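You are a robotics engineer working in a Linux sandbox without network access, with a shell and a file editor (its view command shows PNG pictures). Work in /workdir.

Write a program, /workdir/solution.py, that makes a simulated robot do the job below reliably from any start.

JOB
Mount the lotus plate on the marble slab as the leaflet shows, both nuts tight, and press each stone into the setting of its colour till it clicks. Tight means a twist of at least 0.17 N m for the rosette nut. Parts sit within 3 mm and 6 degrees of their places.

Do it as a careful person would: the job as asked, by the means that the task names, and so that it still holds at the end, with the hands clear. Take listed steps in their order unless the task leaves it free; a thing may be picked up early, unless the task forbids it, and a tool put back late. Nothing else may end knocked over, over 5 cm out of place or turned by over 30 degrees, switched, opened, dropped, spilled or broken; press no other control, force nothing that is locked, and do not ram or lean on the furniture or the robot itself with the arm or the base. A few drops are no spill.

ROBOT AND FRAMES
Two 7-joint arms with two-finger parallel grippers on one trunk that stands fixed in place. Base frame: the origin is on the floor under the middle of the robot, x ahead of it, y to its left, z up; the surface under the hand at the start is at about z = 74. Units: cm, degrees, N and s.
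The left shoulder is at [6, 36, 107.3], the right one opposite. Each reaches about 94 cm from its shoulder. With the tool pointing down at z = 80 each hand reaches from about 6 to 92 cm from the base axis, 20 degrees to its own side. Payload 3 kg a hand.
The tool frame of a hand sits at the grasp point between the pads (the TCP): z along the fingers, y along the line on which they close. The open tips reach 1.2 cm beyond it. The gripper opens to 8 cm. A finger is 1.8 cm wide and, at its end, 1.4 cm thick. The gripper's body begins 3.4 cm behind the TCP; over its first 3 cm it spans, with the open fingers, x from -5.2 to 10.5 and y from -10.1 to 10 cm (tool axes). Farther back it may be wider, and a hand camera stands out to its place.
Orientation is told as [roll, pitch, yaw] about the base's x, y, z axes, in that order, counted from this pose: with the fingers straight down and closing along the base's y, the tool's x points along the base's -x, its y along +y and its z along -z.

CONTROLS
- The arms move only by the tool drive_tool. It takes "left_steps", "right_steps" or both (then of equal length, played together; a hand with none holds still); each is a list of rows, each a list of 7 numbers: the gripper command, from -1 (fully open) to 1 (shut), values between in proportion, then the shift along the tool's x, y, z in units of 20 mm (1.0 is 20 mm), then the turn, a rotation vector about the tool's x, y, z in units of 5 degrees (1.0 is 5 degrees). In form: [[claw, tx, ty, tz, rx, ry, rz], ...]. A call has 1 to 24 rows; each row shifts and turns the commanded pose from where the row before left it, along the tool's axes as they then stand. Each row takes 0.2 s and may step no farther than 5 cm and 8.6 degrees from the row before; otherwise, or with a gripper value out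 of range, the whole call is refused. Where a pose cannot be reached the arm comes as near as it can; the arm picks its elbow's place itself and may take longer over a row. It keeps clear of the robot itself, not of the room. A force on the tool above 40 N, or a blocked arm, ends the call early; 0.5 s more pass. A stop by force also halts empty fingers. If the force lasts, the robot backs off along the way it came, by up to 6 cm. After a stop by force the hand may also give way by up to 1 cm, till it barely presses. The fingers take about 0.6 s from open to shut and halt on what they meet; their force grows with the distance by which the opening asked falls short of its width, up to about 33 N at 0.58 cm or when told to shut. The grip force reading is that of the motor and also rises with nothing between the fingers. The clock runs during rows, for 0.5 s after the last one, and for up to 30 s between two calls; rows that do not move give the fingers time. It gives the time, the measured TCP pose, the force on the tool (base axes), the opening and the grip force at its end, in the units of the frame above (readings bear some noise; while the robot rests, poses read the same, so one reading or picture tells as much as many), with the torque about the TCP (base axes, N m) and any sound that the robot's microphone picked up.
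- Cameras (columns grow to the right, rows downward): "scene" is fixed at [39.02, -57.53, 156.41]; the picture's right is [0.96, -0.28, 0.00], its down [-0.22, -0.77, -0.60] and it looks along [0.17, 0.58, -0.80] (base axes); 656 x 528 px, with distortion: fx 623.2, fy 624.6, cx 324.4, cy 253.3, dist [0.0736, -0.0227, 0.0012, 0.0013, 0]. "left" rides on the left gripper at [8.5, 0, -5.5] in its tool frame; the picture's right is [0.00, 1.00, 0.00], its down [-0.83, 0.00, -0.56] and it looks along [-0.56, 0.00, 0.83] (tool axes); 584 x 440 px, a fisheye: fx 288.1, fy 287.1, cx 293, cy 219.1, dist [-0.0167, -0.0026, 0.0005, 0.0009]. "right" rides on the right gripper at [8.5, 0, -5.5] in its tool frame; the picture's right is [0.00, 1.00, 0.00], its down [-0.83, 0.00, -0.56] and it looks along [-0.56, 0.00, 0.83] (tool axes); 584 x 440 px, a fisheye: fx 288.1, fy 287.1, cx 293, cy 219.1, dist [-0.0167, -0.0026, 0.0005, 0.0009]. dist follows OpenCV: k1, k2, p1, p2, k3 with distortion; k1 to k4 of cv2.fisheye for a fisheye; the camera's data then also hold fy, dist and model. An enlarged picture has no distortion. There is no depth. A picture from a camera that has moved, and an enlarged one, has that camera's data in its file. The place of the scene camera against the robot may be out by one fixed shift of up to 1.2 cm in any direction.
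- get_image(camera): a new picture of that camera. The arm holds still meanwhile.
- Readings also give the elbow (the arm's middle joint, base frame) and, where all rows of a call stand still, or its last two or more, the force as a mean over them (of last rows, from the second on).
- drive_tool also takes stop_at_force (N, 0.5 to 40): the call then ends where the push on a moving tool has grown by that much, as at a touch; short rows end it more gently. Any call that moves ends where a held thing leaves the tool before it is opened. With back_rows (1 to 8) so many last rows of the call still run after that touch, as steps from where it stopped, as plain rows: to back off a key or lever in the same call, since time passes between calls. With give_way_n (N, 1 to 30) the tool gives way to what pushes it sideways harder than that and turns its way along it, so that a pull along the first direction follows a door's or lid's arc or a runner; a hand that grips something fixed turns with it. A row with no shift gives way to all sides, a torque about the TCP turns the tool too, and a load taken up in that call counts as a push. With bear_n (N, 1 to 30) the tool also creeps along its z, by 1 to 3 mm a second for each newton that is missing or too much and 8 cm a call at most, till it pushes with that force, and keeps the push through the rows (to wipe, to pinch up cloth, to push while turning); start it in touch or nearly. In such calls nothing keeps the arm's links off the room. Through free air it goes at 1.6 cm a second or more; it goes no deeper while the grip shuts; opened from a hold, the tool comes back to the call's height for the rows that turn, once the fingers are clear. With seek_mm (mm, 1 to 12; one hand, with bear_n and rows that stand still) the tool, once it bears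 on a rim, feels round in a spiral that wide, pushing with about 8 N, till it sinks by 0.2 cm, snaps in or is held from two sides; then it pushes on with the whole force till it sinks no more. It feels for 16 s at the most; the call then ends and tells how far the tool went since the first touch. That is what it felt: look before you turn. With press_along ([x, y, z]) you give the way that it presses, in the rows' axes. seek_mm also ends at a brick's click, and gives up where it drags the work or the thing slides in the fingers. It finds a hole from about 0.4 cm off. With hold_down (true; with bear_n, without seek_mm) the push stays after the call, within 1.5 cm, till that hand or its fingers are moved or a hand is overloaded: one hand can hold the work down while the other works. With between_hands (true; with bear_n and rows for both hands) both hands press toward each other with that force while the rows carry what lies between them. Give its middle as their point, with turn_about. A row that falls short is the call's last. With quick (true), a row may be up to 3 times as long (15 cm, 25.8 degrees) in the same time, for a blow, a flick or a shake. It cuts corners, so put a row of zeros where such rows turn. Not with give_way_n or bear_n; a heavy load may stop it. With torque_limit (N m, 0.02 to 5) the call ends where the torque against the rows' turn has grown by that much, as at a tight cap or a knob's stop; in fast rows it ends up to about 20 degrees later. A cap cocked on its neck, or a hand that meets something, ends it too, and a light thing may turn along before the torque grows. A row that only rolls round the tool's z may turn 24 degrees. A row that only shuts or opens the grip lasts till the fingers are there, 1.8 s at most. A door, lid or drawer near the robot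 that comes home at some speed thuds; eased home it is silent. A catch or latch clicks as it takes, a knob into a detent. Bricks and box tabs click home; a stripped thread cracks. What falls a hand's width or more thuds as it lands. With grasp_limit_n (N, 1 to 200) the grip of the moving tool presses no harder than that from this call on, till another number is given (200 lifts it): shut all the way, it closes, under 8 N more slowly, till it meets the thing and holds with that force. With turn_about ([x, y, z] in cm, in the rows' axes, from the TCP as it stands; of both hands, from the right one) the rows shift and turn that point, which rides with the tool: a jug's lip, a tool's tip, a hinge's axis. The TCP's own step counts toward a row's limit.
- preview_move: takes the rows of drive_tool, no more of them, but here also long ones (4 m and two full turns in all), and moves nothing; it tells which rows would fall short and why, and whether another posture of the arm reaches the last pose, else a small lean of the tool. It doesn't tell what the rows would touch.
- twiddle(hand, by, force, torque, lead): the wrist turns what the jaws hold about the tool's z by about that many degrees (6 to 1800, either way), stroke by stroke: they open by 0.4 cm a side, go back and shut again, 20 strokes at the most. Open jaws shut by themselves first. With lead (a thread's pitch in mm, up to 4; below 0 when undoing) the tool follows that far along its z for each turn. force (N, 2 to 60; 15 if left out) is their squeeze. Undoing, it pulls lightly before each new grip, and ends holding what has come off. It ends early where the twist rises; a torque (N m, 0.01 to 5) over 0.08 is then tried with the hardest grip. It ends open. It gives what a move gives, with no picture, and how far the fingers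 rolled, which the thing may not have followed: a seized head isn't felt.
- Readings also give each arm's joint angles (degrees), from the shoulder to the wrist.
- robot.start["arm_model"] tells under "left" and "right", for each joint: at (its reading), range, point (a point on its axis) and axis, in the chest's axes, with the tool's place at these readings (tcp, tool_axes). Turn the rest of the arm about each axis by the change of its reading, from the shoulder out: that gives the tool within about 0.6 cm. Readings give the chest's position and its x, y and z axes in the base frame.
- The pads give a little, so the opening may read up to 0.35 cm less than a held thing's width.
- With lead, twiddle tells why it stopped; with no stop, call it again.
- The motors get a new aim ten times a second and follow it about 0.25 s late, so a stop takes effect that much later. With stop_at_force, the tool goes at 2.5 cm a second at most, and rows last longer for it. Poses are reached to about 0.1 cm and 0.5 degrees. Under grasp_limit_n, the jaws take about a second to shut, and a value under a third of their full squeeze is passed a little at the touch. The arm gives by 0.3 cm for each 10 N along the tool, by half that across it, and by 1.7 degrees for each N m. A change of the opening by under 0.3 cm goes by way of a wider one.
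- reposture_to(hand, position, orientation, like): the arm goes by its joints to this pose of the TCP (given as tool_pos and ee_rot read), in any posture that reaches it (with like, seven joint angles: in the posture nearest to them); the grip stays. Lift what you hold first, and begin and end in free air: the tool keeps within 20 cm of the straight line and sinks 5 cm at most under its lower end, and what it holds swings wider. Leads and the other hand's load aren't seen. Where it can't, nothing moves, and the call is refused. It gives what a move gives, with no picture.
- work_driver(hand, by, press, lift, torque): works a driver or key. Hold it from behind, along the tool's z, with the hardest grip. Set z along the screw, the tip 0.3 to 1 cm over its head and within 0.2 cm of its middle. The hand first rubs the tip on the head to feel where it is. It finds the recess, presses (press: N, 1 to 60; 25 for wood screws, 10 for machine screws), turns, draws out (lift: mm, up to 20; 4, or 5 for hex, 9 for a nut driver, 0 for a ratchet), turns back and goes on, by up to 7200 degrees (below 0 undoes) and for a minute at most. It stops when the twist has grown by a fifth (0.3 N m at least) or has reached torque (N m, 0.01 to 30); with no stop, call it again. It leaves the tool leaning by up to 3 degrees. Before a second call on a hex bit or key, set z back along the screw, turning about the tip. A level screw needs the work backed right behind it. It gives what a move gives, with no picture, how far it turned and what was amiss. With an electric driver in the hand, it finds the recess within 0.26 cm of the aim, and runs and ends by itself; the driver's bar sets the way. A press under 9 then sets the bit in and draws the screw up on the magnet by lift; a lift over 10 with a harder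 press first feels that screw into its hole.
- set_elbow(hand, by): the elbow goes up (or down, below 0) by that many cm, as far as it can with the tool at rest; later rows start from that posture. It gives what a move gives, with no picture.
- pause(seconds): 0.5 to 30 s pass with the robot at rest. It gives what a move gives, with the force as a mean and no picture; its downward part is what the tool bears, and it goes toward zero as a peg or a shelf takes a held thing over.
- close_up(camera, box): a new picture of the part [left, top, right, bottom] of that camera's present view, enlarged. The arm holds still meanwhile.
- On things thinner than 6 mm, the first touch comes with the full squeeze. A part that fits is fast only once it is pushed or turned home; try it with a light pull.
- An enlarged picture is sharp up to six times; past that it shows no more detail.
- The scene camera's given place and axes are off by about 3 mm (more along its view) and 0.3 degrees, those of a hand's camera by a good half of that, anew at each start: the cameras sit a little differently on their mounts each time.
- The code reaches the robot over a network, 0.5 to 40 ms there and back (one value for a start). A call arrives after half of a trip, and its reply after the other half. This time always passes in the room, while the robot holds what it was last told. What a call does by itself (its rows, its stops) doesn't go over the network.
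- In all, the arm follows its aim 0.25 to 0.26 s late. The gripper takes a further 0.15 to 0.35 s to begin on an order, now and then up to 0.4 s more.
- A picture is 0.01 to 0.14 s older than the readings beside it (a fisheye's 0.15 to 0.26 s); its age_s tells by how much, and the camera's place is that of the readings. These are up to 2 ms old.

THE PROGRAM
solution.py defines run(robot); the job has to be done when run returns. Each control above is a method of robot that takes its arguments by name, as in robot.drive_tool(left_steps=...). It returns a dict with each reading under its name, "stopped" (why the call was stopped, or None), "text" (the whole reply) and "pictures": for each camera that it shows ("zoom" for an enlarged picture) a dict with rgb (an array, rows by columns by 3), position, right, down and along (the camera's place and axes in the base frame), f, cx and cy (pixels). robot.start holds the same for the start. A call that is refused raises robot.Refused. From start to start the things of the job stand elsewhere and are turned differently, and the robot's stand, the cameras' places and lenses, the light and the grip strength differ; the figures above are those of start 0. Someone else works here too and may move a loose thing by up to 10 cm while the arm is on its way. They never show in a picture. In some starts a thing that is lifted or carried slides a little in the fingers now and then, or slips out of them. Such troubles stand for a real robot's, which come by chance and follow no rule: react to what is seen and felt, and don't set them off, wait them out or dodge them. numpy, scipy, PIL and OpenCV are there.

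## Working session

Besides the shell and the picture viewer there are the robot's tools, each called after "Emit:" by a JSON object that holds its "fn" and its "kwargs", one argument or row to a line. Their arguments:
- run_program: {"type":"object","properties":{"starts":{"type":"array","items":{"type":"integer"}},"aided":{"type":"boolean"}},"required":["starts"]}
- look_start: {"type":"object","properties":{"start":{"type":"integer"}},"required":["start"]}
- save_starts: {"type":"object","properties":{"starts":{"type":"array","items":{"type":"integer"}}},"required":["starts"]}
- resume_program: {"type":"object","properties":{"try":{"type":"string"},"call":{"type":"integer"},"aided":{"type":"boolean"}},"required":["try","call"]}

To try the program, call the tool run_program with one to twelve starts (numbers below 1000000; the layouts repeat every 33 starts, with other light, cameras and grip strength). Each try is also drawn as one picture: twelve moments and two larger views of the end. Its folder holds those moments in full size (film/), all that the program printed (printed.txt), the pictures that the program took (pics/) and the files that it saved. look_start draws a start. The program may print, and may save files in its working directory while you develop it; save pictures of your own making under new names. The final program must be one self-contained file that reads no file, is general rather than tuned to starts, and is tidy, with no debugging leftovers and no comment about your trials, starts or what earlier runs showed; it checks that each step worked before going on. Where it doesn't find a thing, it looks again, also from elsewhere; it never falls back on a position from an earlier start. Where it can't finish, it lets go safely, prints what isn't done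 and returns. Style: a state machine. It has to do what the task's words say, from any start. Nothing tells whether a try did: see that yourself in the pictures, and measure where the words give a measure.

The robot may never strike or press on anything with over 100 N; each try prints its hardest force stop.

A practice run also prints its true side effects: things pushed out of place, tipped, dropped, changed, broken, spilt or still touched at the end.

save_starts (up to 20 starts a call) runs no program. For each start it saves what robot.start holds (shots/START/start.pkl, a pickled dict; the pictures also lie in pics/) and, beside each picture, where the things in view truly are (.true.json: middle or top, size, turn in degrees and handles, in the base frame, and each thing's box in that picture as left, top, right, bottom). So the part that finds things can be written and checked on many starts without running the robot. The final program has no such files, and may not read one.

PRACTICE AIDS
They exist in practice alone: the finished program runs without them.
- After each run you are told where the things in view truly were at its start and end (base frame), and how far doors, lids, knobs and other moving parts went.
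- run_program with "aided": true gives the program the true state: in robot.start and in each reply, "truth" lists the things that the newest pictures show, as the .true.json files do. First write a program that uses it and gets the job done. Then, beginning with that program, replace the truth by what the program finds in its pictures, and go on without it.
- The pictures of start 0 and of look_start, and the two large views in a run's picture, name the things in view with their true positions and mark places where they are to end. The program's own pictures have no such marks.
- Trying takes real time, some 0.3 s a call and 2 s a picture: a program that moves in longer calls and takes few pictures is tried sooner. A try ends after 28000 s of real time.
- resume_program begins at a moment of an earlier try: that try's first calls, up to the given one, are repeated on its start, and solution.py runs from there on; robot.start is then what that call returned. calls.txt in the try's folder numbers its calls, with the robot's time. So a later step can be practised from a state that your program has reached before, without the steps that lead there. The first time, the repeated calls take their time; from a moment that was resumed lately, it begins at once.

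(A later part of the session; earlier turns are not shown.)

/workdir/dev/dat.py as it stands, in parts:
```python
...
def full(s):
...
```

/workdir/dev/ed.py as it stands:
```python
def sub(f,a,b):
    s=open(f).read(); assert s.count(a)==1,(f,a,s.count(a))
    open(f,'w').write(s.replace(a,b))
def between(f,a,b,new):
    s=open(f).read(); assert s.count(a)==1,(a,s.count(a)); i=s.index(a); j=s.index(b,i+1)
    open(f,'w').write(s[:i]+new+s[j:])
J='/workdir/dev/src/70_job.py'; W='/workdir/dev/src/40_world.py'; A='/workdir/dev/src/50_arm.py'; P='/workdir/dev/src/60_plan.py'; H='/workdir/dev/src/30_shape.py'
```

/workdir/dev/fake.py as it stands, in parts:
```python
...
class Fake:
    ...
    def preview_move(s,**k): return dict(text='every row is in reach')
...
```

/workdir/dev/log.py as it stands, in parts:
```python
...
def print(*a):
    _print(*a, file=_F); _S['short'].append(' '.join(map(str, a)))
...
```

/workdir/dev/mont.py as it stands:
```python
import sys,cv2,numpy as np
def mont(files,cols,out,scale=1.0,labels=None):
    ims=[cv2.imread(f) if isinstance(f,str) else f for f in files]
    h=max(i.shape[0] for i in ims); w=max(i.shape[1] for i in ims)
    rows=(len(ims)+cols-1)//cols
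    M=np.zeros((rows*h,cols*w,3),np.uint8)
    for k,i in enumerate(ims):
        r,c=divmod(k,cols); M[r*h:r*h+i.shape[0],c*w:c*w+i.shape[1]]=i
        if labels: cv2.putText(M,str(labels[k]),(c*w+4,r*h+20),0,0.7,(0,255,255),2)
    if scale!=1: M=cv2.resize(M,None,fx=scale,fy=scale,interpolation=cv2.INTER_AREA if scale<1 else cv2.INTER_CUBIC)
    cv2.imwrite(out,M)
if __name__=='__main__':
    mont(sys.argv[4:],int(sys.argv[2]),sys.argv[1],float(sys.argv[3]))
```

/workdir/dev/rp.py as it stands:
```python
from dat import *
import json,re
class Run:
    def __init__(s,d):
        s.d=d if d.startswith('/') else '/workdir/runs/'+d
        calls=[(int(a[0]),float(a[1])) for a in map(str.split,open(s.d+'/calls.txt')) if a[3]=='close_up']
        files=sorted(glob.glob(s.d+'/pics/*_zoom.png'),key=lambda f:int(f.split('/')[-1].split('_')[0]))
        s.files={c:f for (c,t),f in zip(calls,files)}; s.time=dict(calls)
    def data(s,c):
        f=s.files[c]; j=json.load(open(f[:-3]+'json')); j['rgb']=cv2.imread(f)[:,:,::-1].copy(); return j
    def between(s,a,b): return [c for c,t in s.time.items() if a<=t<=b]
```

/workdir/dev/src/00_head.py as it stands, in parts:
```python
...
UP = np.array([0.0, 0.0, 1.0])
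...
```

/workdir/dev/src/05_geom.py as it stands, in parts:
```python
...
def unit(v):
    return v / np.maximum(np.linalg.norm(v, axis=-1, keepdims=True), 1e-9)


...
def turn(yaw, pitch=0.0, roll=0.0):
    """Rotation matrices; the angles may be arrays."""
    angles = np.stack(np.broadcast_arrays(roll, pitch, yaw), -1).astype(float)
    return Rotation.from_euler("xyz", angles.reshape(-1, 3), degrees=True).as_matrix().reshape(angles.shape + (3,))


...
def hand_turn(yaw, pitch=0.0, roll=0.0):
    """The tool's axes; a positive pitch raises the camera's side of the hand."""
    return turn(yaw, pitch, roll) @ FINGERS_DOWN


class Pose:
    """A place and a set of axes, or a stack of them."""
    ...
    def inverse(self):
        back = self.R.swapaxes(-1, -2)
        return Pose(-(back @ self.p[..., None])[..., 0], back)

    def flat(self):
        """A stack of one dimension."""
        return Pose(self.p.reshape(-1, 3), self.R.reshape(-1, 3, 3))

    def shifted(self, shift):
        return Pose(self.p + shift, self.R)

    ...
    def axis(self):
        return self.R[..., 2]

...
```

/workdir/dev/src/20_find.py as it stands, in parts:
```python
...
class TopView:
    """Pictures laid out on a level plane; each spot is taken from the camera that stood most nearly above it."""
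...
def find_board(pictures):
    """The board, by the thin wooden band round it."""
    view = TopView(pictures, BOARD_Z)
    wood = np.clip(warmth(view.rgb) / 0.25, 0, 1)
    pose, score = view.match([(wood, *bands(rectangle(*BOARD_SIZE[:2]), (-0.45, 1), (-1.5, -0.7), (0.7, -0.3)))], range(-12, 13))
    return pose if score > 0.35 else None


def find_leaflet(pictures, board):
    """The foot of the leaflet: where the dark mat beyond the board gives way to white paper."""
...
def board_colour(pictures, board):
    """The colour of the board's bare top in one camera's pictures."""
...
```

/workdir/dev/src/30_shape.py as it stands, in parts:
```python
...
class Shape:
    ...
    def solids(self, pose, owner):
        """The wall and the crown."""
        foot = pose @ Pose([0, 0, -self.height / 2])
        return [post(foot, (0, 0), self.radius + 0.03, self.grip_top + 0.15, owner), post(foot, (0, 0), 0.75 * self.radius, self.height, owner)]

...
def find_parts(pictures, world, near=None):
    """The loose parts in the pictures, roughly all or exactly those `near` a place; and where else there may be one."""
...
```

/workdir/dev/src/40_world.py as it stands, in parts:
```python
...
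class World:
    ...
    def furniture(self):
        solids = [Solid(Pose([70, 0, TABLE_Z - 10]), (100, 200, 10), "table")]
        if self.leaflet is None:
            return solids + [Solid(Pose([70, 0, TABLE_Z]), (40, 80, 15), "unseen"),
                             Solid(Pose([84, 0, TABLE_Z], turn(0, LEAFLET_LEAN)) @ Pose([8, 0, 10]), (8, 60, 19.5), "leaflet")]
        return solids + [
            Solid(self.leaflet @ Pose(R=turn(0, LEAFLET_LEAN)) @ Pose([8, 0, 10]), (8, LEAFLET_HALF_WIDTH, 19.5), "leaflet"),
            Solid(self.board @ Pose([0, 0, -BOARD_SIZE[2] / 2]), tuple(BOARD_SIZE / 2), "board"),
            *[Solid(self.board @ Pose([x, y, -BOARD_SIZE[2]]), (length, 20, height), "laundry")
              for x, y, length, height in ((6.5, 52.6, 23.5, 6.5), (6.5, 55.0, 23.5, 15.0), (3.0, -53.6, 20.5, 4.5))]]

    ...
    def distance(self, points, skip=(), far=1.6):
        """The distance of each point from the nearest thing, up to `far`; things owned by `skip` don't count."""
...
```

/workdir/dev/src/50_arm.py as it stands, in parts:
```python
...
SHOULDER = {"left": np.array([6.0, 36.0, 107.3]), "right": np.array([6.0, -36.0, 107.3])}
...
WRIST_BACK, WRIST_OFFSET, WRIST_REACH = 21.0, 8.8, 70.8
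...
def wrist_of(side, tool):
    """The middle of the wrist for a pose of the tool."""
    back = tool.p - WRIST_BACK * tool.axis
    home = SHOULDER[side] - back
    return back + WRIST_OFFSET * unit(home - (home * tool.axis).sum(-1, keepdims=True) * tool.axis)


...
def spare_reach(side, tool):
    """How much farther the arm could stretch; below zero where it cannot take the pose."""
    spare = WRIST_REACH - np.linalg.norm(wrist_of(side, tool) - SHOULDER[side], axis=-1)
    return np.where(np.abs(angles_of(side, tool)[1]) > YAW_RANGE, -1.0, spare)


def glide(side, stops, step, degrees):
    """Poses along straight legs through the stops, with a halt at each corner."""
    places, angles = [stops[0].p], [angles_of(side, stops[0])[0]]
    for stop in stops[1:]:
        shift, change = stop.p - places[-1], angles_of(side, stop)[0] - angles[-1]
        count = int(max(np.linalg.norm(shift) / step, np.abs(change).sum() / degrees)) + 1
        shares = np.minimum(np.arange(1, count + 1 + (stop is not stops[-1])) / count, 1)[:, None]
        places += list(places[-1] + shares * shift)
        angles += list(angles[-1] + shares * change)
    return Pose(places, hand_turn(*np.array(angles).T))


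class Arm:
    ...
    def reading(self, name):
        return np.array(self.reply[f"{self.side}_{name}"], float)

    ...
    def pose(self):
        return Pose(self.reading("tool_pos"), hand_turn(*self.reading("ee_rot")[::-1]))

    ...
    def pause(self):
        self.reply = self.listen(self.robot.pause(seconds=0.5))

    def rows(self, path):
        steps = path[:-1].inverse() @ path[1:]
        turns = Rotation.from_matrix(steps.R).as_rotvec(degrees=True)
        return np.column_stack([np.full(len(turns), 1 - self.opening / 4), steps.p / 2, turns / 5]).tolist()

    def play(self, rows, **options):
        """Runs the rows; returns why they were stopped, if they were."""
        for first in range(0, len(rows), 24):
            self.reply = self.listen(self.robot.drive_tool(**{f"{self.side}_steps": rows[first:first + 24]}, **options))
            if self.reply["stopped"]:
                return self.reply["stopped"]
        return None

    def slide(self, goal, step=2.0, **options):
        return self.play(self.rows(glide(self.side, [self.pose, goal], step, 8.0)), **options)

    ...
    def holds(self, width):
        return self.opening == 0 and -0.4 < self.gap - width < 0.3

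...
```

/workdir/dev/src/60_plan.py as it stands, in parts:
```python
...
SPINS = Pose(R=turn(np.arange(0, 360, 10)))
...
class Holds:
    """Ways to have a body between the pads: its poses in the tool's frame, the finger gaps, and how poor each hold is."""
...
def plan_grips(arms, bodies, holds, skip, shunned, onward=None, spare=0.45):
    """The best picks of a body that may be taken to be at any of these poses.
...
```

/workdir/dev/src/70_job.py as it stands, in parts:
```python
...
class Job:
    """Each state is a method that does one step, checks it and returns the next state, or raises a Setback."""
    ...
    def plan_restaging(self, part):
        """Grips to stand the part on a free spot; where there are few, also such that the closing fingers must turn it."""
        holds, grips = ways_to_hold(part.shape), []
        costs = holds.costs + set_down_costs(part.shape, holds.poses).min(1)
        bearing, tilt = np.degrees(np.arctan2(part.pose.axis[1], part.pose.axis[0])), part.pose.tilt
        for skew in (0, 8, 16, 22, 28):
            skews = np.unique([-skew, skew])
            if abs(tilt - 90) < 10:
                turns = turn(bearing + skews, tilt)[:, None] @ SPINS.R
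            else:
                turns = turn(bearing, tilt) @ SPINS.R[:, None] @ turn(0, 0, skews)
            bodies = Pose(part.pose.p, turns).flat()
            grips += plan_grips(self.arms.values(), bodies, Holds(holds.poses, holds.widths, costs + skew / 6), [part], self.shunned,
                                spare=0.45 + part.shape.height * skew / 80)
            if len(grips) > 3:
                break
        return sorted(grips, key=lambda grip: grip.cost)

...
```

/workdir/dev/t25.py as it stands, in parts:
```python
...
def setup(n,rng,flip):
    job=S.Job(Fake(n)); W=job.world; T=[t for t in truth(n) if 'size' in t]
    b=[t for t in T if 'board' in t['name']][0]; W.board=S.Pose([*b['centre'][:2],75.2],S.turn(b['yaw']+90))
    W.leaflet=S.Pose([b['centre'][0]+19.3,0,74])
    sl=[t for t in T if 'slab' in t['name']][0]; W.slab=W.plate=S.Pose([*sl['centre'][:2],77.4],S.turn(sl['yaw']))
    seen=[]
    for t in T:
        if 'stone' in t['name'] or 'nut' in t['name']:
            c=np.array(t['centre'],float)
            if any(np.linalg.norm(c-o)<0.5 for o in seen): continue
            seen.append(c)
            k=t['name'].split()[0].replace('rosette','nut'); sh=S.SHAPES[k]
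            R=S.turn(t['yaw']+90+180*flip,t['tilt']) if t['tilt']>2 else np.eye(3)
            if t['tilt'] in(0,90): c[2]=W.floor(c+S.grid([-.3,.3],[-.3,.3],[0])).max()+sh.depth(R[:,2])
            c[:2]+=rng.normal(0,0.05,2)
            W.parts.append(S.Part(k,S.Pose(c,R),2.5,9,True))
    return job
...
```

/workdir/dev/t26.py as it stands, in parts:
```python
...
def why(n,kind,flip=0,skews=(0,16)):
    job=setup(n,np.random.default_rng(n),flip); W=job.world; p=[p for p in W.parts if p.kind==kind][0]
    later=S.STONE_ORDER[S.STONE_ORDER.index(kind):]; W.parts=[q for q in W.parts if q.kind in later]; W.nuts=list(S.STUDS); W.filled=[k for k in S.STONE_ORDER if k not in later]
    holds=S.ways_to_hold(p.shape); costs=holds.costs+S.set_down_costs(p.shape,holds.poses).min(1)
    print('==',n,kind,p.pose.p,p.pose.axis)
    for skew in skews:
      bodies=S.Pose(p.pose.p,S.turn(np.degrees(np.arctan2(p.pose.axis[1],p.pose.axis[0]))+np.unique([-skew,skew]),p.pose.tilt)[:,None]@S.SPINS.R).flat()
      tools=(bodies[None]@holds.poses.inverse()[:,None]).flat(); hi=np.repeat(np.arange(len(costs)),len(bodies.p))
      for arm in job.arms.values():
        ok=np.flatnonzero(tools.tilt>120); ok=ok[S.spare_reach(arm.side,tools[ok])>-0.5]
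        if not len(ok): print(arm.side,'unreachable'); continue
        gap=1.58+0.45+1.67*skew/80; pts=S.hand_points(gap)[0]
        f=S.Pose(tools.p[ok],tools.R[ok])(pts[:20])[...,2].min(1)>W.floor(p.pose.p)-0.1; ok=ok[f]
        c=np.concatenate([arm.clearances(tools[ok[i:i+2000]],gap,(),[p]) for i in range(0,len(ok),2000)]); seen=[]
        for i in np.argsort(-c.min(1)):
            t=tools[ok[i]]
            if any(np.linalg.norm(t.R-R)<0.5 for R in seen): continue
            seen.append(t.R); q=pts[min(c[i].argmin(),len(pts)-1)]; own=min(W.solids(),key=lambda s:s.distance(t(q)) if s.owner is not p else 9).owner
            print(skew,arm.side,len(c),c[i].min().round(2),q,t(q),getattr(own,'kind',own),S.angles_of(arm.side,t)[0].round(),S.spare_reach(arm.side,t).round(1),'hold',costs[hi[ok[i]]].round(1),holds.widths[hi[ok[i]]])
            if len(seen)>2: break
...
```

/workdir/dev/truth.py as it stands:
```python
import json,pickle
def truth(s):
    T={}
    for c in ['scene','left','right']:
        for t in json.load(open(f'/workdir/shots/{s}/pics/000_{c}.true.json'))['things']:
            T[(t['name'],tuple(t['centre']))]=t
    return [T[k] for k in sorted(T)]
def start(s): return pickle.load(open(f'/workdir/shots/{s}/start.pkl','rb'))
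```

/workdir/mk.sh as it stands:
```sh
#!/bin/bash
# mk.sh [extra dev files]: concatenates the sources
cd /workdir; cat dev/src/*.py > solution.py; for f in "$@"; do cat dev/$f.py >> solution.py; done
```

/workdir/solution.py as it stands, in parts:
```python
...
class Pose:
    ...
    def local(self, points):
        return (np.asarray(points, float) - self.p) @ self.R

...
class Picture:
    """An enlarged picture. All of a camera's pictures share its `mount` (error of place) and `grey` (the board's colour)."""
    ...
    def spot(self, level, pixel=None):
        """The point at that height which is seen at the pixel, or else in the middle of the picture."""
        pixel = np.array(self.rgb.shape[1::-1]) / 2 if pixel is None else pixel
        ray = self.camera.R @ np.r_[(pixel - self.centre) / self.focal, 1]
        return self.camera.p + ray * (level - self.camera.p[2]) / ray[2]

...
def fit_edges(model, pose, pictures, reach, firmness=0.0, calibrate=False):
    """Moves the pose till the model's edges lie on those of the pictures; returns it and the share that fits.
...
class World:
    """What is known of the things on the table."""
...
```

View /workdir/runs/032_start256/film.png

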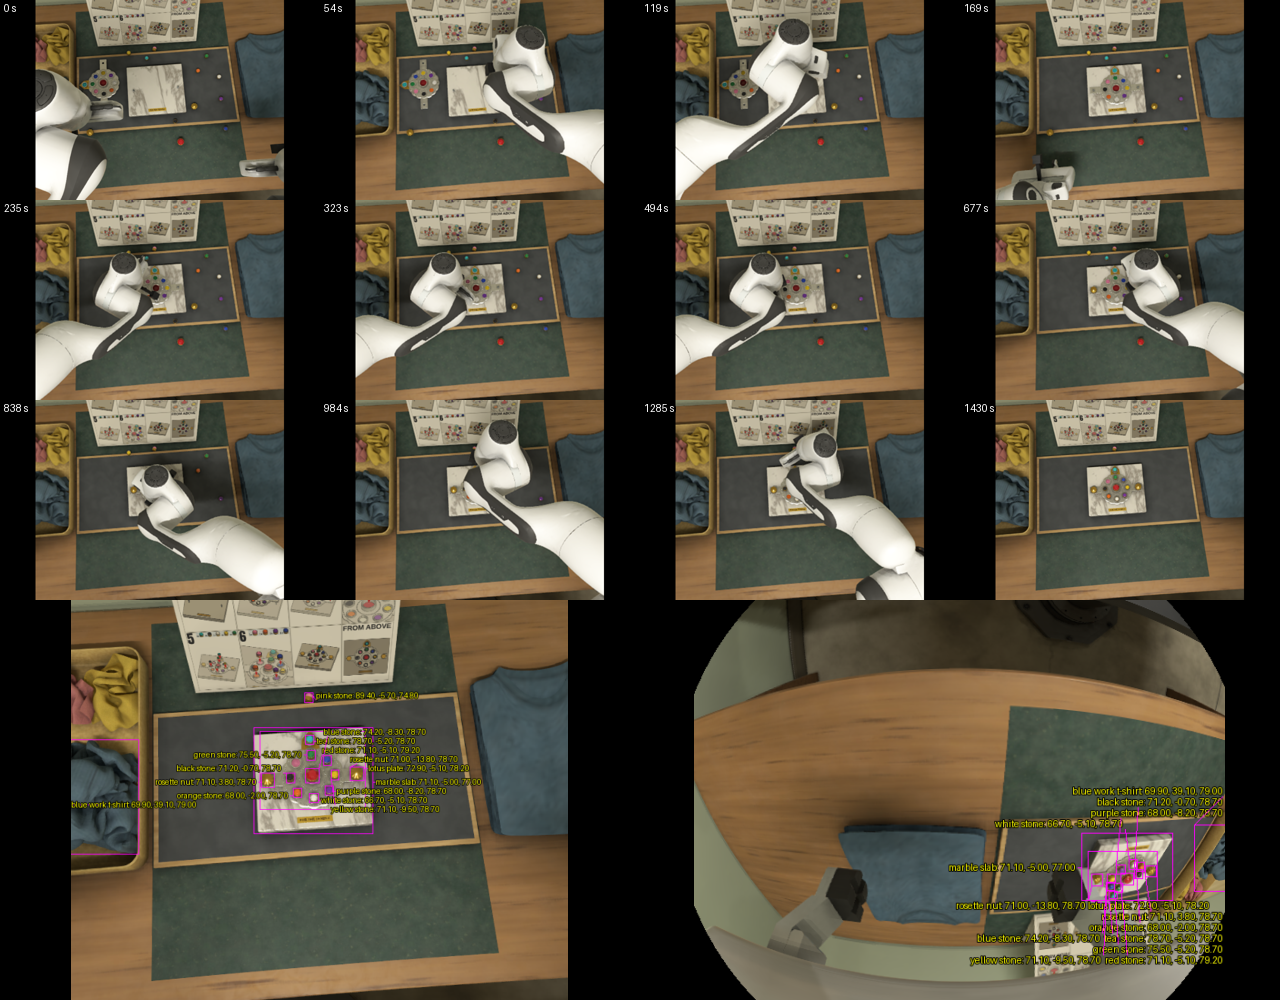

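```bash
cd /workdir; cat > dev/t27.py <<'E'
import sys,glob,json,re,time,importlib.util,cv2,numpy as np,pickle
def load(f):
    sp=importlib.util.spec_from_file_location('S',f); S=importlib.util.module_from_spec(sp); sys.modules['S']=S; sp.loader.exec_module(S); return S
S=load('/workdir/solution.py'); S.DEBUG=lambda *a:print(*[np.round(x,2) if not isinstance(x,str) else x for x in a])
np.set_printoptions(suppress=True,precision=2,linewidth=200)
def world(run):
    d='/workdir/runs/'+run
    files=sorted(glob.glob(d+'/pics/*_zoom.png'),key=lambda f:int(f.split('/')[-1].split('_')[0]))
    grey=[np.full(3,85.),np.full(3,85.)]; mounts=[np.zeros(6),np.zeros(6)]
    def pic(k,a):
        j=json.load(open(files[k][:-3]+'json')); j['rgb']=cv2.imread(files[k])[:,:,::-1].copy(); return S.Picture(j,mounts[a],grey[a])
    wide=[pic(k,k>=15) for k in range(0,30,5)]; W=S.World(); b=S.find_board(wide)
    for g in grey: g[:]=S.board_colour([p for p in wide if p.grey is g],b)
    W.board=S.fit_edges(S.BOARD_EDGES,b,wide,0.5,S.LEVEL)[0]; W.leaflet=S.find_leaflet(wide,W.board)
    return W,wide,pic,mounts
if __name__=='__main__':
  ims=[]
  for d in sorted(glob.glob('/workdir/runs/03[02]_start*')):
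    run=d.split('/')[-1]; W,wide,_,_=world(run); print(run,W.board.p[:2],W.board.local(W.leaflet.p),W.leaflet.yaw)
    if run[:3]=='032':
        v=S.TopView(sorted(wide,key=lambda p:p.spot(74)[0])[-3:],74,0.1); im=np.uint8(np.clip(v.rgb*85,0,255))[...,::-1].copy()
        X=v.x[:,0]; Y=v.y[0]; i=np.abs(X-W.leaflet.p[0]).argmin(); j=np.abs(Y-W.leaflet.p[1]).argmin()
        for o in(-225,-210,210,225): im[i-20:i-5,j+o]=(0,0,255)
        ims.append(cv2.resize(im[i-35:i+25,j-260:j+260],None,fx=2,fy=2))
  cv2.imwrite('/workdir/view/a.png',np.vstack(ims))
E
python3 dev/t27.py; sed -n 1,40p dev/src/20_find.py
```

```text
030_start34 [66.95  0.11] [18.72 -0.43 -1.2 ] -0.5
030_start40 [66.85 -9.98] [19.45 -0.47 -1.2 ] -0.0
030_start43 [67.07 -0.08] [19.91  2.63 -1.2 ] -0.5
030_start47 [67.02  0.13] [19.51 -0.34 -1.2 ] -0.0
030_start51 [66.95  0.05] [18.63 -3.13 -1.2 ] -1.0
030_start53 [67.08  0.19] [19.36 -0.22 -1.2 ] -0.0
030_start54 [67.   -4.92] [20.7   0.12 -1.2 ] -0.0
030_start68 [76.99 -0.07] [18.3  -2.33 -1.2 ] 1.0
030_start81 [71.91 -4.91] [19.37  3.87 -1.2 ] 0.5
030_start83 [67.02  0.07] [19.51  7.77 -1.2 ] 1.5000000000000002
032_start231 [66.92  0.  ] [19.94 -0.9  -1.2 ] -0.5
032_start235 [72.16 -5.11] [19.97 -1.47 -1.2 ] -0.5
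032_start237 [71.92 -5.  ] [20.66 -5.29 -1.2 ] 0.5
032_start239 [77.18  0.05] [20.08 -2.69 -1.2 ] -1.5000000000000002
032_start242 [71.99  0.18] [19.76  2.92 -1.2 ] -0.5
032_start247 [66.89 -0.07] [19.5   0.18 -1.2 ] -0.0
032_start255 [66.91  0.12] [19.89  4.03 -1.2 ] -2.0
032_start256 [72.17 -5.09] [19.84  2.14 -1.2 ] -1.0
032_start258 [66.98  0.1 ] [19.42  0.14 -1.2 ] -0.0
032_start262 [72.23 -4.94] [20.24 -5.15 -1.2 ] 0.5

# ---------------------------------------------------------------------------------------------- the large things

class TopView:
    """Pictures laid out on a level plane; each spot is taken from the camera that stood most nearly above it."""

    def __init__(self, pictures, level, step=0.2):
        cameras = np.array([picture.camera.p for picture in pictures])
        aims = np.array([picture.spot(level) for picture in pictures])
        self.step, self.level = step, level
        self.corner = aims[:, :2].min(0) - 24
        self.x, self.y = np.meshgrid(*(np.arange(low, high + 24, step) for low, high in zip(self.corner, aims.max(0))),
                                     indexing="ij")
        points = np.stack([self.x, self.y, np.full_like(self.x, level)], -1)
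        self.rgb = np.zeros(points.shape, np.float32)
        nearest = np.full(self.x.shape, np.inf)
        for picture, camera in zip(pictures, cameras):
            pixels = picture.pixels(points)
            distance = np.where(picture.shows(pixels), np.linalg.norm(points - camera, axis=-1), np.inf)
            self.rgb[distance < nearest] = picture.sample(picture.balanced(1.0), pixels)[distance < nearest]
            nearest = np.minimum(nearest, distance)
        self.seen = np.isfinite(nearest)

    def match(self, layers, yaws):
        """The level pose that best fits layers of (map, points on the thing, their weights), and its score."""
        half = int(max(np.linalg.norm(points, axis=1).max() for _, points, _ in layers) / self.step) + 2
        best = None, -np.inf
        for yaw in yaws:
            score = 0
            for image, points, weights in layers:
                kernel = np.zeros((2 * half + 1,) * 2, np.float32)
                cells = np.round(points @ turn(yaw)[:2, :2].T / self.step).astype(int) + half
                np.add.at(kernel, tuple(cells.T), weights)
                score = score + cv2.filter2D(np.float32(image * self.seen), -1, kernel, borderType=cv2.BORDER_CONSTANT)
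            cell = np.unravel_index(score.argmax(), score.shape)
            if score[cell] > best[1]:
                best = Pose([self.x[cell], self.y[cell], self.level], turn(yaw)), score[cell]
        return best
```

View /workdir/view/a.png

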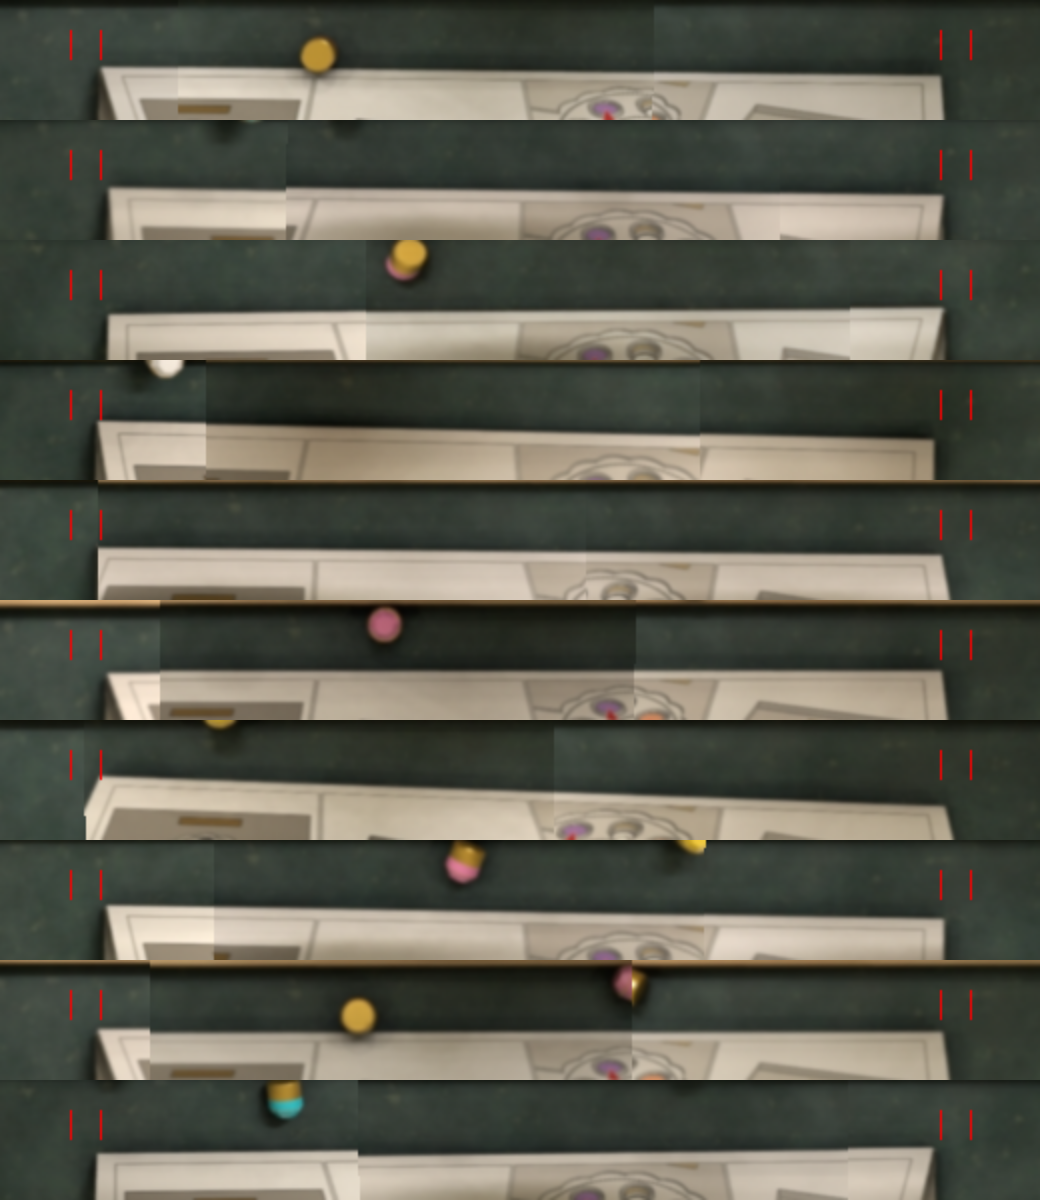

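```bash
cd /workdir/dev; cat > t28.py <<'E'
from t27 import *
import os
L={}
for d in sorted(glob.glob('/workdir/runs/0[23]*_start*'),reverse=True):
    run=d.split('/')[-1]; n=int(run.split('start')[1])%33
    if n in L or not os.path.exists(d+'/log.txt'): continue
    try:
        W=world(run)[0]; o=W.board.local(W.leaflet.p)
        if 17<o[0]<23: L[n]=(W.leaflet.p.round(2).tolist(),round(float(W.leaflet.yaw),1))
    except Exception as e: print(run,str(e)[:50])
print(sorted(set(range(33))-set(L))); json.dump(L,open('leaflets.json','w'))
E
python3 t28.py; sed -n 1,25p t12.py; grep -n "def full" -A14 *.py | head -40
```

```text
[30]
from rp import *
from mont import mont
def setup(name,first=0):
    r=Run(name); cs=sorted(r.files)
    grey={k:np.full(3,85.) for k in 'lr'}
    mk=lambda i:[S.Picture(r.data(c),np.zeros(6),grey[k]) for c,k in zip(cs[i:i+6],'lllrrr')]
    pics=mk(0); b=S.find_board(pics)
    for k in 'lr': grey[k][:]=S.board_colour([p for p in pics if p.grey is grey[k]],b)
    W=S.World(b,S.find_leaflet(pics,b)); W.slab=S.find_slab(pics,W.leaflet); W.plate=S.find_plate(pics,75.2,W.leaflet)
    return W,mk(first),grey
if __name__=='__main__':
    W,pics,grey=setup('027_start107'); print(grey)
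    c=np.array([66.7,-22.9,76.0]); ims=[]
    clues=[S.Clues(p,*W.decoys()) for p in pics]
    for v in clues:
        px=v.picture.pixels(c)
        if not v.picture.shows(px,6): continue
        st=cv2.GaussianBlur(np.maximum(np.max(list(v.odds.values()),axis=0),0),(0,0),0.4*v.size)
        x,y=px.round().astype(int); sl=np.s_[max(y-22,0):y+22,x-22:x+22]
        print(v.size,st[sl].max())
        g=lambda a:np.dstack([np.uint8(np.clip(a[sl]*42+128,0,255))]*3)
        ims+=[B(v.picture.rgb[sl]),g(v.odds['black']),g(v.odds['brass']),g(st)]
    mont(ims,8,'/workdir/view/a.png',3.7)
    p=S.identify(c+[0,0,.1],clues,W.floor,True); print(p and (p.kind,p.pose.p,p.pose.tilt,p.clarity))
    views=[(v,np.linalg.norm(v.camera.p-c)) for v in clues if v.picture.shows(v.picture.pixels(c),6)]
dat.py:22:def full(s):
dat.py-23-    d=load(s); c=pickle.load(open(f'/workdir/dev/cache/{s}.pkl','rb'))
dat.py-24-    for k,v in c.items(): d[k]=Pose(*v) if isinstance(v,tuple) else v
dat.py-25-    d['parts']=[]
dat.py-26-    raw=[p for p in d['pics'] if p['tag']=='part']; P=pics(d,'part')
dat.py-27-    for i in range(0,len(raw),2):
dat.py-28-        t=raw[i]['part']; d['parts'].append((t['name'].split()[0].replace('rosette','nut'),t,P[i:i+2]))
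dat.py-29-    return d
```

```bash
cd /workdir/dev; python3 - <<'E'
from ed import *
sub('t25.py',"    W.leaflet=S.Pose([b['centre'][0]+19.3,0,74])\n","    import json; l=json.load(open('/workdir/dev/leaflets.json')).get(str(n),([b['centre'][0]+19.3,b['centre'][1],74],0)); W.leaflet=S.Pose(l[0],S.turn(l[1]))\n")
sub('t26.py',"q=pts[min(c[i].argmin(),len(pts)-1)]; own=min(W.solids(),key=lambda s:s.distance(t(q)) if s.owner is not p else 9).owner","q=pts[c[i].argmin()] if c[i].argmin()<len(pts) else t.local(S.wrist_of(arm.side,t)); own=min(W.solids(),key=lambda s:s.distance(t(q)) if s.owner is not p else 99).owner")
E
python3 t26.py; cat > t29.py <<'E'
from t27 import *
W,wide,pic,m=world('032_start255'); W.slab=W.plate=S.Pose([66,0,77.4],S.turn(-90))
line=[l for l in open('/workdir/runs/032_start255/log.txt') if l.startswith('    slab')][0]
for a,b in zip(m,re.findall(r'array\((\[.*?\])\)',line)): a[:]=eval(b)
for p in S.find_parts([pic(108,1),pic(109,1)],W,np.array([87.5,-24.7,74.8]))[0]: print(p.kind,p.pose.p,p.pose.axis,p.clarity)
E
python3 t29.py; grep -n "parts \[" ../runs/032_start255/log.txt | cut -c1-700
```

```text
== 24 orange [ 87.53 -24.76  74.77] [ 0.97 -0.22  0.  ]
left unreachable
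0 right 2726 -0.5 [ 0.  10.3 -3.4] [ 82.03 -34.06  78.35] laundry [167.  36.   0.] 5.6 hold 10.8 1.58
0 right 2726 -0.65 [-5.2  1.6 -4.2] [ 80.04 -24.79  74.3 ] board [180.  53.  17.] 5.9 hold 9.9 1.58
0 right 2726 -0.69 [-2.1 10.3 -3.4] [ 88.63 -14.45  79.82] leaflet [-13. -36.   0.] 5.4 hold 10.3 1.58
== 25 pink [89.51 -5.6  74.77] [-0.93  0.36  0.  ]
left unreachable
0 right 338 -0.98 [ 9.4 -2.3 -4.7] [78.57 -3.48 73.37] table [-35. -34.  24.] -0.5 hold 4.0 1.58
0 right 338 -3.43 [  2.1 -10.3  -3.4] [ 82.46 -13.84  70.92] table [-33. -14.  41.] -0.4 hold 5.2 1.58
0 right 338 -3.98 [ -1.63  -8.65 -21.  ] [ 68.6  -13.5   83.23] 8.8 [-56. -44.  44.] 0.1 hold 3.0 1.58
left unreachable
16 right 607 -1.2 [ 7.3 -2.3 -6. ] [78.84 -7.6  76.05] slab [-16. -28.  23.] -0.5 hold 3.4 1.58
16 right 607 -1.29 [ -6.52   5.91 -21.  ] [ 69.58 -11.88  86.05] 8.8 [166.  41. -13.] -0.4 hold 4.3 1.58
16 right 607 -2.07 [ -4.63   7.48 -21.  ] [68.24 -9.56 84.98] yellow [188.  53.  17.] -0.4 hold 2.7 1.58
== 31 black [86.88 -1.39 76.03] [0. 0. 1.]
0 left 500 -0.53 [ -4.54  -7.54 -21.  ] [66.39  6.15 85.64] -8.8 [-180.   54.    0.] 0.0 hold 3.8 1.58
0 left 500 -0.71 [-5.2  1.6 -4.2] [80.16  2.17 75.56] slab [-220.   48.    0.] 0.0 hold 2.8 1.58
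0 left 500 -0.71 [-5.2 -1.6 -4.2] [80.12  2.78 77.04] slab [-200.   36.    0.] -0.3 hold 3.0 1.58
0 right 1189 -0.0 [-5.2  0.  -4.2] [80.05 -3.87 78.05] plate [200.  30.   0.] -0.3 hold 2.4 1.58
0 right 1189 -0.24 [-5.2 -1.6 -4.2] [79.75  0.21 77.51] slab [180.  36.   0.] -0.3 hold 2.7 1.58
0 right 1189 -0.29 [-5.2 -1.6 -4.2] [80.77 -4.42 77.5 ] plate [220.  36.  -0.] -0.4 hold 2.2 1.58
orange [ 87.52 -24.66  74.77] [-0.97  0.24  0.  ] 3.7334854800550965
41:    parts [('nut', 47.0, 18.0, 31, 2.9), ('nut', 53.0, 11.0, 151, 2.7), ('white', 54.0, 3.0, 1, 2.4), ('black', 53.0, -5.0, 5, 1.5), ('black', 81.0, 21.0, 5, 1.0), ('yellow', 83.0, -11.0, 10, 3.0), ('orange', 88.0, -25.0, 90, 3.6), ('green', 72.0, -22.0, 1, 2.6), ('red', 50.0, -20.0, 1, 2.2), ('blue', 46.0, -10.0, 2, 2.0), ('teal', 52.0, -25.0, 3, 2.2), ('pink', 58.0, -22.0, 6, 1.9), ('purple', 70.0, -27.0, 1, 1.8)] blobs [[72.0, 27.0], [75.0, 16.0], [62.0, 21.0], [69.0, 27.0], [70.0, 30.0], [69.0, 32.0], [73.0, -32.0], [65.0, 32.0], [69.0, -32.0], [73.0, 32.0], [66.0, -32.0], [76.0, 32.0], [62.0, -32.0], [60.0, 32.0], [74.0, -32.0], [57.0, -32.0], [62.0, 32.0], [68.0, -32.0], [58.0, 32.0
268:    parts [('orange', 88.0, -25.0, 90, 3.6), ('blue', 46.0, -10.0, 2, 2.0), ('purple', 70.0, -27.0, 1, 1.8), ('pink', 64.0, -27.0, 3, 2.3)] blobs [[73.0, 2.0], [54.0, -32.0], [58.0, -32.0], [56.0, -32.0], [74.0, -32.0], [61.0, -32.0], [66.0, -32.0], [52.0, -32.0], [69.0, -32.0], [72.0, -32.0], [71.0, -32.0], [68.0, -32.0], [65.0, -32.0]]
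```

```bash
cd /workdir; cat > dev/exp_reach.py <<'E'

def DEBUG(*a): pass
def run(robot):
    np.set_printoptions(suppress=True, precision=2)
    job = Job(robot); arm = job.arms["right"]
    for pitch, z in ((25, 86.0), (40, 86.0)):
        def pose(d):
            best = min(np.arange(70, 100, 0.01), key=lambda r: abs(WRIST_REACH - spare_reach("right", mk(r)) - d))
            return mk(best)
        def mk(r):
            return Pose(np.array([6, -36, z]) + r * turn(-12)[:, 0], hand_turn(168, pitch))
        arm.play(arm.rows(glide("right", [arm.pose, pose(68).shifted(8 * UP), pose(68)], 4, 8)))
        for d in (70.5, 71.0, 71.3, 71.5, 71.7, 71.85, 72.0, 72.3):
            g = pose(d)
            text = robot.preview_move(right_steps=arm.rows(glide("right", [arm.pose, g], 100, 60)))["text"]
            s = arm.slide(g, 0.4); arm.pause()
            e = g.inverse() @ arm.pose
            print(pitch, d, "short" if "fall short" in text else "ok", s and s[:60], e.p, Rotation.from_matrix(e.R).as_rotvec(degrees=True), arm.reading("joint angles"), arm.reading("ft_force"))
            if d == 72.0: print(text[:400])
E
./mk.sh exp_reach
```

```text
(no output)
```

Emit:
{"fn": "run_program", "kwargs": {
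  "starts": [25],
  "aided": true
}}

```text
start 25: the program ran to its end; ended at 61 s after 51 calls; force stops 0; side effects: none; picture: runs/033_start25/film.png
truly, at the start (base frame, cm): marble slab middle [71.0, -5.0, 77.0], turned -90.0 degrees; lotus plate middle [75.5, 17.8, 76.0], turned 0.0 degrees; rosette nut middle [56.1, 21.6, 76.1], turned -136.0 degrees; rosette nut middle [63.2, -19.7, 76.1], turned 121.0 degrees; white stone middle [74.6, -31.0, 76.0], turned 176.0 degrees; purple stone middle [65.4, -30.5, 76.0], turned -148.0 degrees; orange stone middle [77.8, -22.8, 76.0], turned 158.0 degrees; teal stone middle [84.9, -2.2, 76.0], turned 89.0 degrees; pink stone middle [89.4, -5.7, 74.8], turned 69.0 degrees; green stone middle [83.9, -27.0, 76.0], turned 113.0 degrees; black stone middle [57.8, -11.6, 76.0], turned 151.0 degrees; red stone middle [49.9, -13.0, 75.4], turned -60.0 degrees; blue stone middle [53.7, -31.0, 74.8], turned 113.0 degrees; yellow stone middle [87.8, 5.1, 76.0], turned -95.0 degrees; blue work t-shirt middle [69.9, 39.1, 79.0]; grey work board middle [72.0, -5.0, 74.6], turned -90.0 degrees
truly, at the end (base frame, cm): marble slab middle [71.0, -5.0, 77.0], turned -90.0 degrees; lotus plate middle [75.5, 17.8, 76.0], turned 0.0 degrees; rosette nut middle [56.1, 21.6, 76.1], turned -136.0 degrees; rosette nut middle [63.2, -19.7, 76.1], turned 121.0 degrees; white stone middle [74.6, -31.0, 76.0], turned 176.0 degrees; purple stone middle [65.4, -30.5, 76.0], turned -148.0 degrees; orange stone middle [77.8, -22.8, 76.0], turned 158.0 degrees; teal stone middle [84.9, -2.2, 76.0], turned 89.0 degrees; pink stone middle [89.4, -5.7, 74.8], turned 69.0 degrees; green stone middle [83.9,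 -27.0, 76.0], turned 113.0 degrees; black stone middle [57.8, -11.6, 76.0], turned 151.0 degrees; red stone middle [49.9, -13.0, 75.4], turned -60.0 degrees; blue stone middle [53.7, -31.0, 74.8], turned 113.0 degrees; yellow stone middle [87.8, 5.1, 76.0], turned -95.0 degrees; folded blue t-shirt middle [74.6, -53.6, 76.9], turned -89.0 degrees; folded blue t-shirt middle [75.9, -53.3, 74.9], turned -91.0 degrees
25 70.5 ok None [-0.23 -0.05  0.09] [-0.1  0.  -0. ] [ -18.    68.6   11.8   49.5  -15.2   37.9 -174.1] [-0.1  0.9  0.5]
25 71.0 ok None [-0.01  0.03  0.  ] [-0.1  0.  -0. ] [ -17.4   71.8   11.9   43.4  -14.9   40.8 -175. ] [-0.2  0.2 -0.4]
25 71.3 ok None [ 0.04  0.04 -0.07] [-0.1  0.  -0. ] [ -17.    73.7   12.    39.7  -14.6   42.5 -175.5] [-1.2  0.5  0.2]
25 71.5 ok None [ 0.02 -0.02 -0.  ] [ 0.42 -0.2   0.18] [ -16.7   75.9   12.4   35.6  -14.1   44.5 -176.2] [0.6 0.  0.7]
25 71.7 ok None [-0.08 -0.02 -0.01] [-0.22  0.   -0.18] [ -16.2   76.9   11.9   33.9  -14.4   45.  -176.1] [-0.1  0.1 -0.8]
25 71.85 ok None [-0.06  0.   -0.03] [ 0.2  0.3 -0. ] [ -15.9   78.8   12.2   30.5  -13.9   46.2 -176.8] [ 0.6 -0.1  0.5]
25 72.0 short None [-0.18  0.   -0.09] [ 0.2  0.2 -0. ] [ -15.8   79.2   12.2   29.5  -13.9   46.7 -176.9] [-0.2  0.3  0.1]
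right hand would fall short: row 1 (row 1: the arm is stretched; short by 0.4 cm and 0.0 degrees; no clear posture reaches the last pose from here)
25 72.3 short None [-0.41  0.01 -0.22] [ 0.2  0.2 -0. ] [ -15.1   80.9   11.    26.3  -12.3   48.1 -177.6] [ 1.  -0.4 -0.5]
40 70.5 ok None [0.06 0.12 0.09] [-0.2 -0.  -0. ] [ -16.    97.7   69.1    6.7  -72.7   40.  -176.2] [ 0.6 -0.2  0. ]
40 71.0 ok None [-0.09 -0.05 -0.11] [-0.2 -0.  -0. ] [ -17.4   97.1   68.2    9.4  -73.3   39.7 -174.5] [-0.4  0.3  0.6]
40 71.3 ok None [0.07 0.03 0.07] [ 0.46  0.2  -0.08] [ -22.    95.3   66.6   17.2  -74.6   38.2 -171. ] [-0.2 -0.4 -0.3]
40 71.5 ok None [-0.03  0.03 -0.02] [-0.2 -0.  -0. ] [ -24.1   93.9   64.8   21.2  -75.8   38.  -167.8] [-0.4  0.2 -0.2]
40 71.7 ok None [-0.23  0.02 -0.1 ] [ 0.04 -0.2   0.08] [ -25.4   92.9   62.7   23.9  -74.5   37.5 -166.6] [-0.4  0.7 -0.1]
40 71.85 ok None [-0.14 -0.01 -0.09] [-0.  -0.1 -0. ] [ -14.8   84.5    9.4   26.6  -12.2   29.3 -176.8] [-0.5  0.2 -0.6]
40 72.0 short None [-0.25  0.   -0.2 ] [0. 0. 0.] [ -14.8   84.5    9.4   26.6  -12.2   29.3 -176.8] [-0.4 -0.7 -0.2]
right hand would fall short: row 1 (row 1: the arm is stretched; short by 0.5 cm and 0.0 degrees; no clear posture reaches the last pose from here)
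40 72.3 short None [-0.49  0.   -0.4 ] [0. 0. 0.] [ -14.8   84.5    9.4   26.6  -12.2   29.3 -176.8] [-0.4  0.3 -0.9]
```

```bash
cd /workdir/dev; grep -n "wrist_of\|spare_reach\|WRIST_" src/*.py; python3 - <<'E'
from truth import *
import collections
c=collections.Counter()
for s in range(33):
    T=[t for t in truth(s) if 'size' in t]; b=[t for t in T if 'board' in t['name']]
    if not b: print('no board',s); continue
    b=b[0]['centre']
    for t in T:
        if 'shirt' in t['name'] and t['centre'][1]<0: c[(round(t['centre'][0]-b[0],1),round(t['centre'][1]-b[1],1),t['centre'][2],tuple(t['size']),t['yaw'])]+=1
print(c)
E
```

```text
src/50_arm.py:7:WRIST_BACK, WRIST_OFFSET, WRIST_REACH = 21.0, 8.8, 70.8
src/50_arm.py:39:def wrist_of(side, tool):
src/50_arm.py:41:    back = tool.p - WRIST_BACK * tool.axis
src/50_arm.py:43:    return back + WRIST_OFFSET * unit(home - (home * tool.axis).sum(-1, keepdims=True) * tool.axis)
src/50_arm.py:55:def spare_reach(side, tool):
src/50_arm.py:57:    spare = WRIST_REACH - np.linalg.norm(wrist_of(side, tool) - SHOULDER[side], axis=-1)
src/50_arm.py:185:        return np.column_stack([hand, self.world.distance(wrist_of(self.side, tools), skip, 10.0) - 8.0])
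src/50_arm.py:192:        spare = spare_reach(self.side, tools)
src/50_arm.py:200:        fit = fit[spare_reach(self.side, tools[fit]) > -0.5] if len(fit) else fit
src/50_arm.py:223:            if spare_reach(self.side, path[1:-1]).min(initial=0) >= min(0, spare_reach(self.side, start), spare_reach(self.side, goal)) - 0.3 \
src/50_arm.py:273:        tools = tools[spare_reach(self.side, tools) > 1.0]
no board 1
no board 3
no board 7
no board 8
no board 9
no board 10
no board 18
no board 22
no board 23
no board 28
no board 30
no board 32
Counter({(2.6, -48.6, 76.9, (28.6, 37.2, 2.0), -89.0): 2, (2.5, -48.6, 76.9, (28.6, 37.2, 2.0), -90.0): 2})
```

```bash
cd /workdir/dev; python3 - <<'E'
from ed import *
sub(A,"""WRIST_BACK, WRIST_OFFSET, WRIST_REACH = 21.0, 8.8, 70.8
""","""WRIST_BACK, WRIST_OFFSET, WRIST_REACH = 21.0, 8.8, 70.8
LAST_STRETCH = 0.85                             # beyond the easy reach, till the elbow is nearly straight
""")
sub(A,"spare_reach(self.side, tools[fit]) > -0.5]","spare_reach(self.side, tools[fit]) > -LAST_STRETCH]")
sub(A,'''def glide(side, stops''','''def wrist_balls(side, tools):
    """Middles and radii of balls round the wrist, whose place is less sure while the arm is bent, and the forearm's end."""
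    wrist = wrist_of(side, tools)
    inward = np.sign(SHOULDER[side][1]) * unit(np.cross(tools.axis, tools.p - wrist))
    doubt = np.clip(spare_reach(side, tools), 0, 2.2)
    return wrist[:, None] + inward[:, None] * [[0], [4.5], [9]], 5.7 + np.outer(doubt, [1, 0, 0])


def glide(side, stops''')
sub(A,"        return np.column_stack([hand, self.world.distance(wrist_of(self.side, tools), skip, 10.0) - 8.0])","""        middles, radii = wrist_balls(self.side, tools)
        return np.column_stack([hand, self.world.distance(middles, skip, 10.0) - radii])""")
sub(W,"(3.0, -53.6, 20.5, 4.5)","(3.0, -53.8, 20.5, 4.1)")
between(J,"        bearing, tilt = np.degrees(np.arctan2(part.pose.axis[1]","            grips += plan_grips(self.arms.values(), bodies, Holds(holds.poses","""        bearing, tilt = np.degrees(np.arctan2(part.pose.axis[1], part.pose.axis[0])), part.pose.tilt
        for skew in (0, 8, 16, 22, 28):
            skews = np.unique([-skew, skew])
            turns = turn(bearing, tilt) @ SPINS.R @ turn(0, 0, skews)[:, None]
            if skew and abs(tilt - 90) < 10:
                turns = np.vstack([turns, turn(bearing + skews, tilt)[:, None] @ SPINS.R])
            bodies = Pose(part.pose.p, turns).flat()
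""")
sub('t25.py',"    b=[t for t in T if 'board' in t['name']][0]; W.board=S.Pose([*b['centre'][:2],75.2],S.turn(b['yaw']+90))\n","    b=[t for t in T if 'board' in t['name']] or [dict(centre=np.array([t for t in T if 'lotus' in t['name']][0]['centre'])-[3.5,22.8,0],yaw=-90)]; b=b[0]; W.board=S.Pose([*b['centre'][:2],75.2],S.turn(b['yaw']+90))\n")
E
grep -n "return np.where(np.abs(angles_of" src/50_arm.py; cd ..; ./mk.sh; cd dev; python3 t26.py;  time python3 t25.py 24 25 31
```

```text
59:    return np.where(np.abs(angles_of(side, tool)[1]) > YAW_RANGE, -1.0, spare)
== 24 orange [ 87.53 -24.76  74.77] [ 0.97 -0.22  0.  ]
left unreachable
0 right 2726 -0.26 [  2.1 -10.3  -3.4] [ 88.12 -14.33  79.68] leaflet [167.  42.   0.] 6.0 hold 10.3 1.58
0 right 2726 -0.69 [-2.1 10.3 -3.4] [ 88.63 -14.45  79.82] leaflet [-13. -36.   0.] 5.4 hold 10.3 1.58
0 right 2726 -1.26 [  0.  -10.3  -3.4] [ 83.15 -34.93  77.19] laundry [-16. -18.  11.] 3.3 hold 9.7 1.58
== 25 pink [89.51 -5.6  74.77] [-0.93  0.36  0.  ]
left unreachable
0 right 338 -1.16 [  4.33  -7.66 -21.  ] [ 69.67 -11.38  86.72] 8.8 [-35. -34.  24.] -0.5 hold 4.0 1.58
0 right 338 -3.43 [  2.1 -10.3  -3.4] [ 82.46 -13.84  70.92] table [-33. -14.  41.] -0.4 hold 5.2 1.58
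0 right 338 -4.93 [  3.    -8.27 -21.  ] [ 68.23 -14.44  80.83] 8.8 [-51. -31.  48.] -0.2 hold 4.3 1.58
left unreachable
16 right 607 -0.98 [ 9.4 -2.3 -4.7] [78.41 -6.58 73.37] table [-19. -34.  24.] -0.3 hold 4.0 1.58
16 right 607 -1.91 [ -6.52   5.91 -21.  ] [ 69.58 -11.88  86.05] 8.8 [166.  41. -13.] -0.4 hold 4.3 1.58
16 right 607 -2.1 [  2.1 -10.3  -3.4] [ 79.75 -11.32  72.25] table [-50. -21.  32.] -0.5 hold 4.0 1.58
== 31 black [86.88 -1.39 76.03] [0. 0. 1.]
0 left 500 -0.46 [-2.1   5.15 -3.4 ] [80.69 -3.76 77.29] slab [-210.   54.    0.] -0.5 hold 2.8 1.58
0 left 500 -0.71 [-5.2 -1.6 -4.2] [80.12  2.78 77.04] slab [-200.   36.    0.] -0.3 hold 3.0 1.58
0 left 500 -0.87 [ 7.3 -2.3 -6. ] [77.01 -0.24 76.88] slab [-20. -42.   0.] -0.5 hold 2.6 1.58
0 right 1189 -0.0 [-5.2 -1.6 -4.2] [79.79 -3.63 78.05] plate [210.  30.   0.] -0.4 hold 2.4 1.58
0 right 1189 -0.24 [-5.2 -1.6 -4.2] [79.75  0.21 77.51] slab [180.  36.   0.] -0.3 hold 2.7 1.58
0 right 1189 -0.44 [-5.2 -1.6 -4.2] [80.91 -4.31 75.75] slab [220.  48.   0.] 0.2 hold 3.2 1.58
24 0 ['orange>orange t90 c14 n4']
24 1 ['orange>orange t90 c11 n5']
25 0 ['pink NONE [89.51 -5.6  74.77] [-0.93  0.36  0.  ]']
25 1 ['pink>pink t90 c22 n1']
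31 0 ['teal>teal t90 c11 n7']
31 1 ['teal>teal t90 c8 n6']
real	1m47.184s
user	3m10.822s
sys	0m0.785s
```

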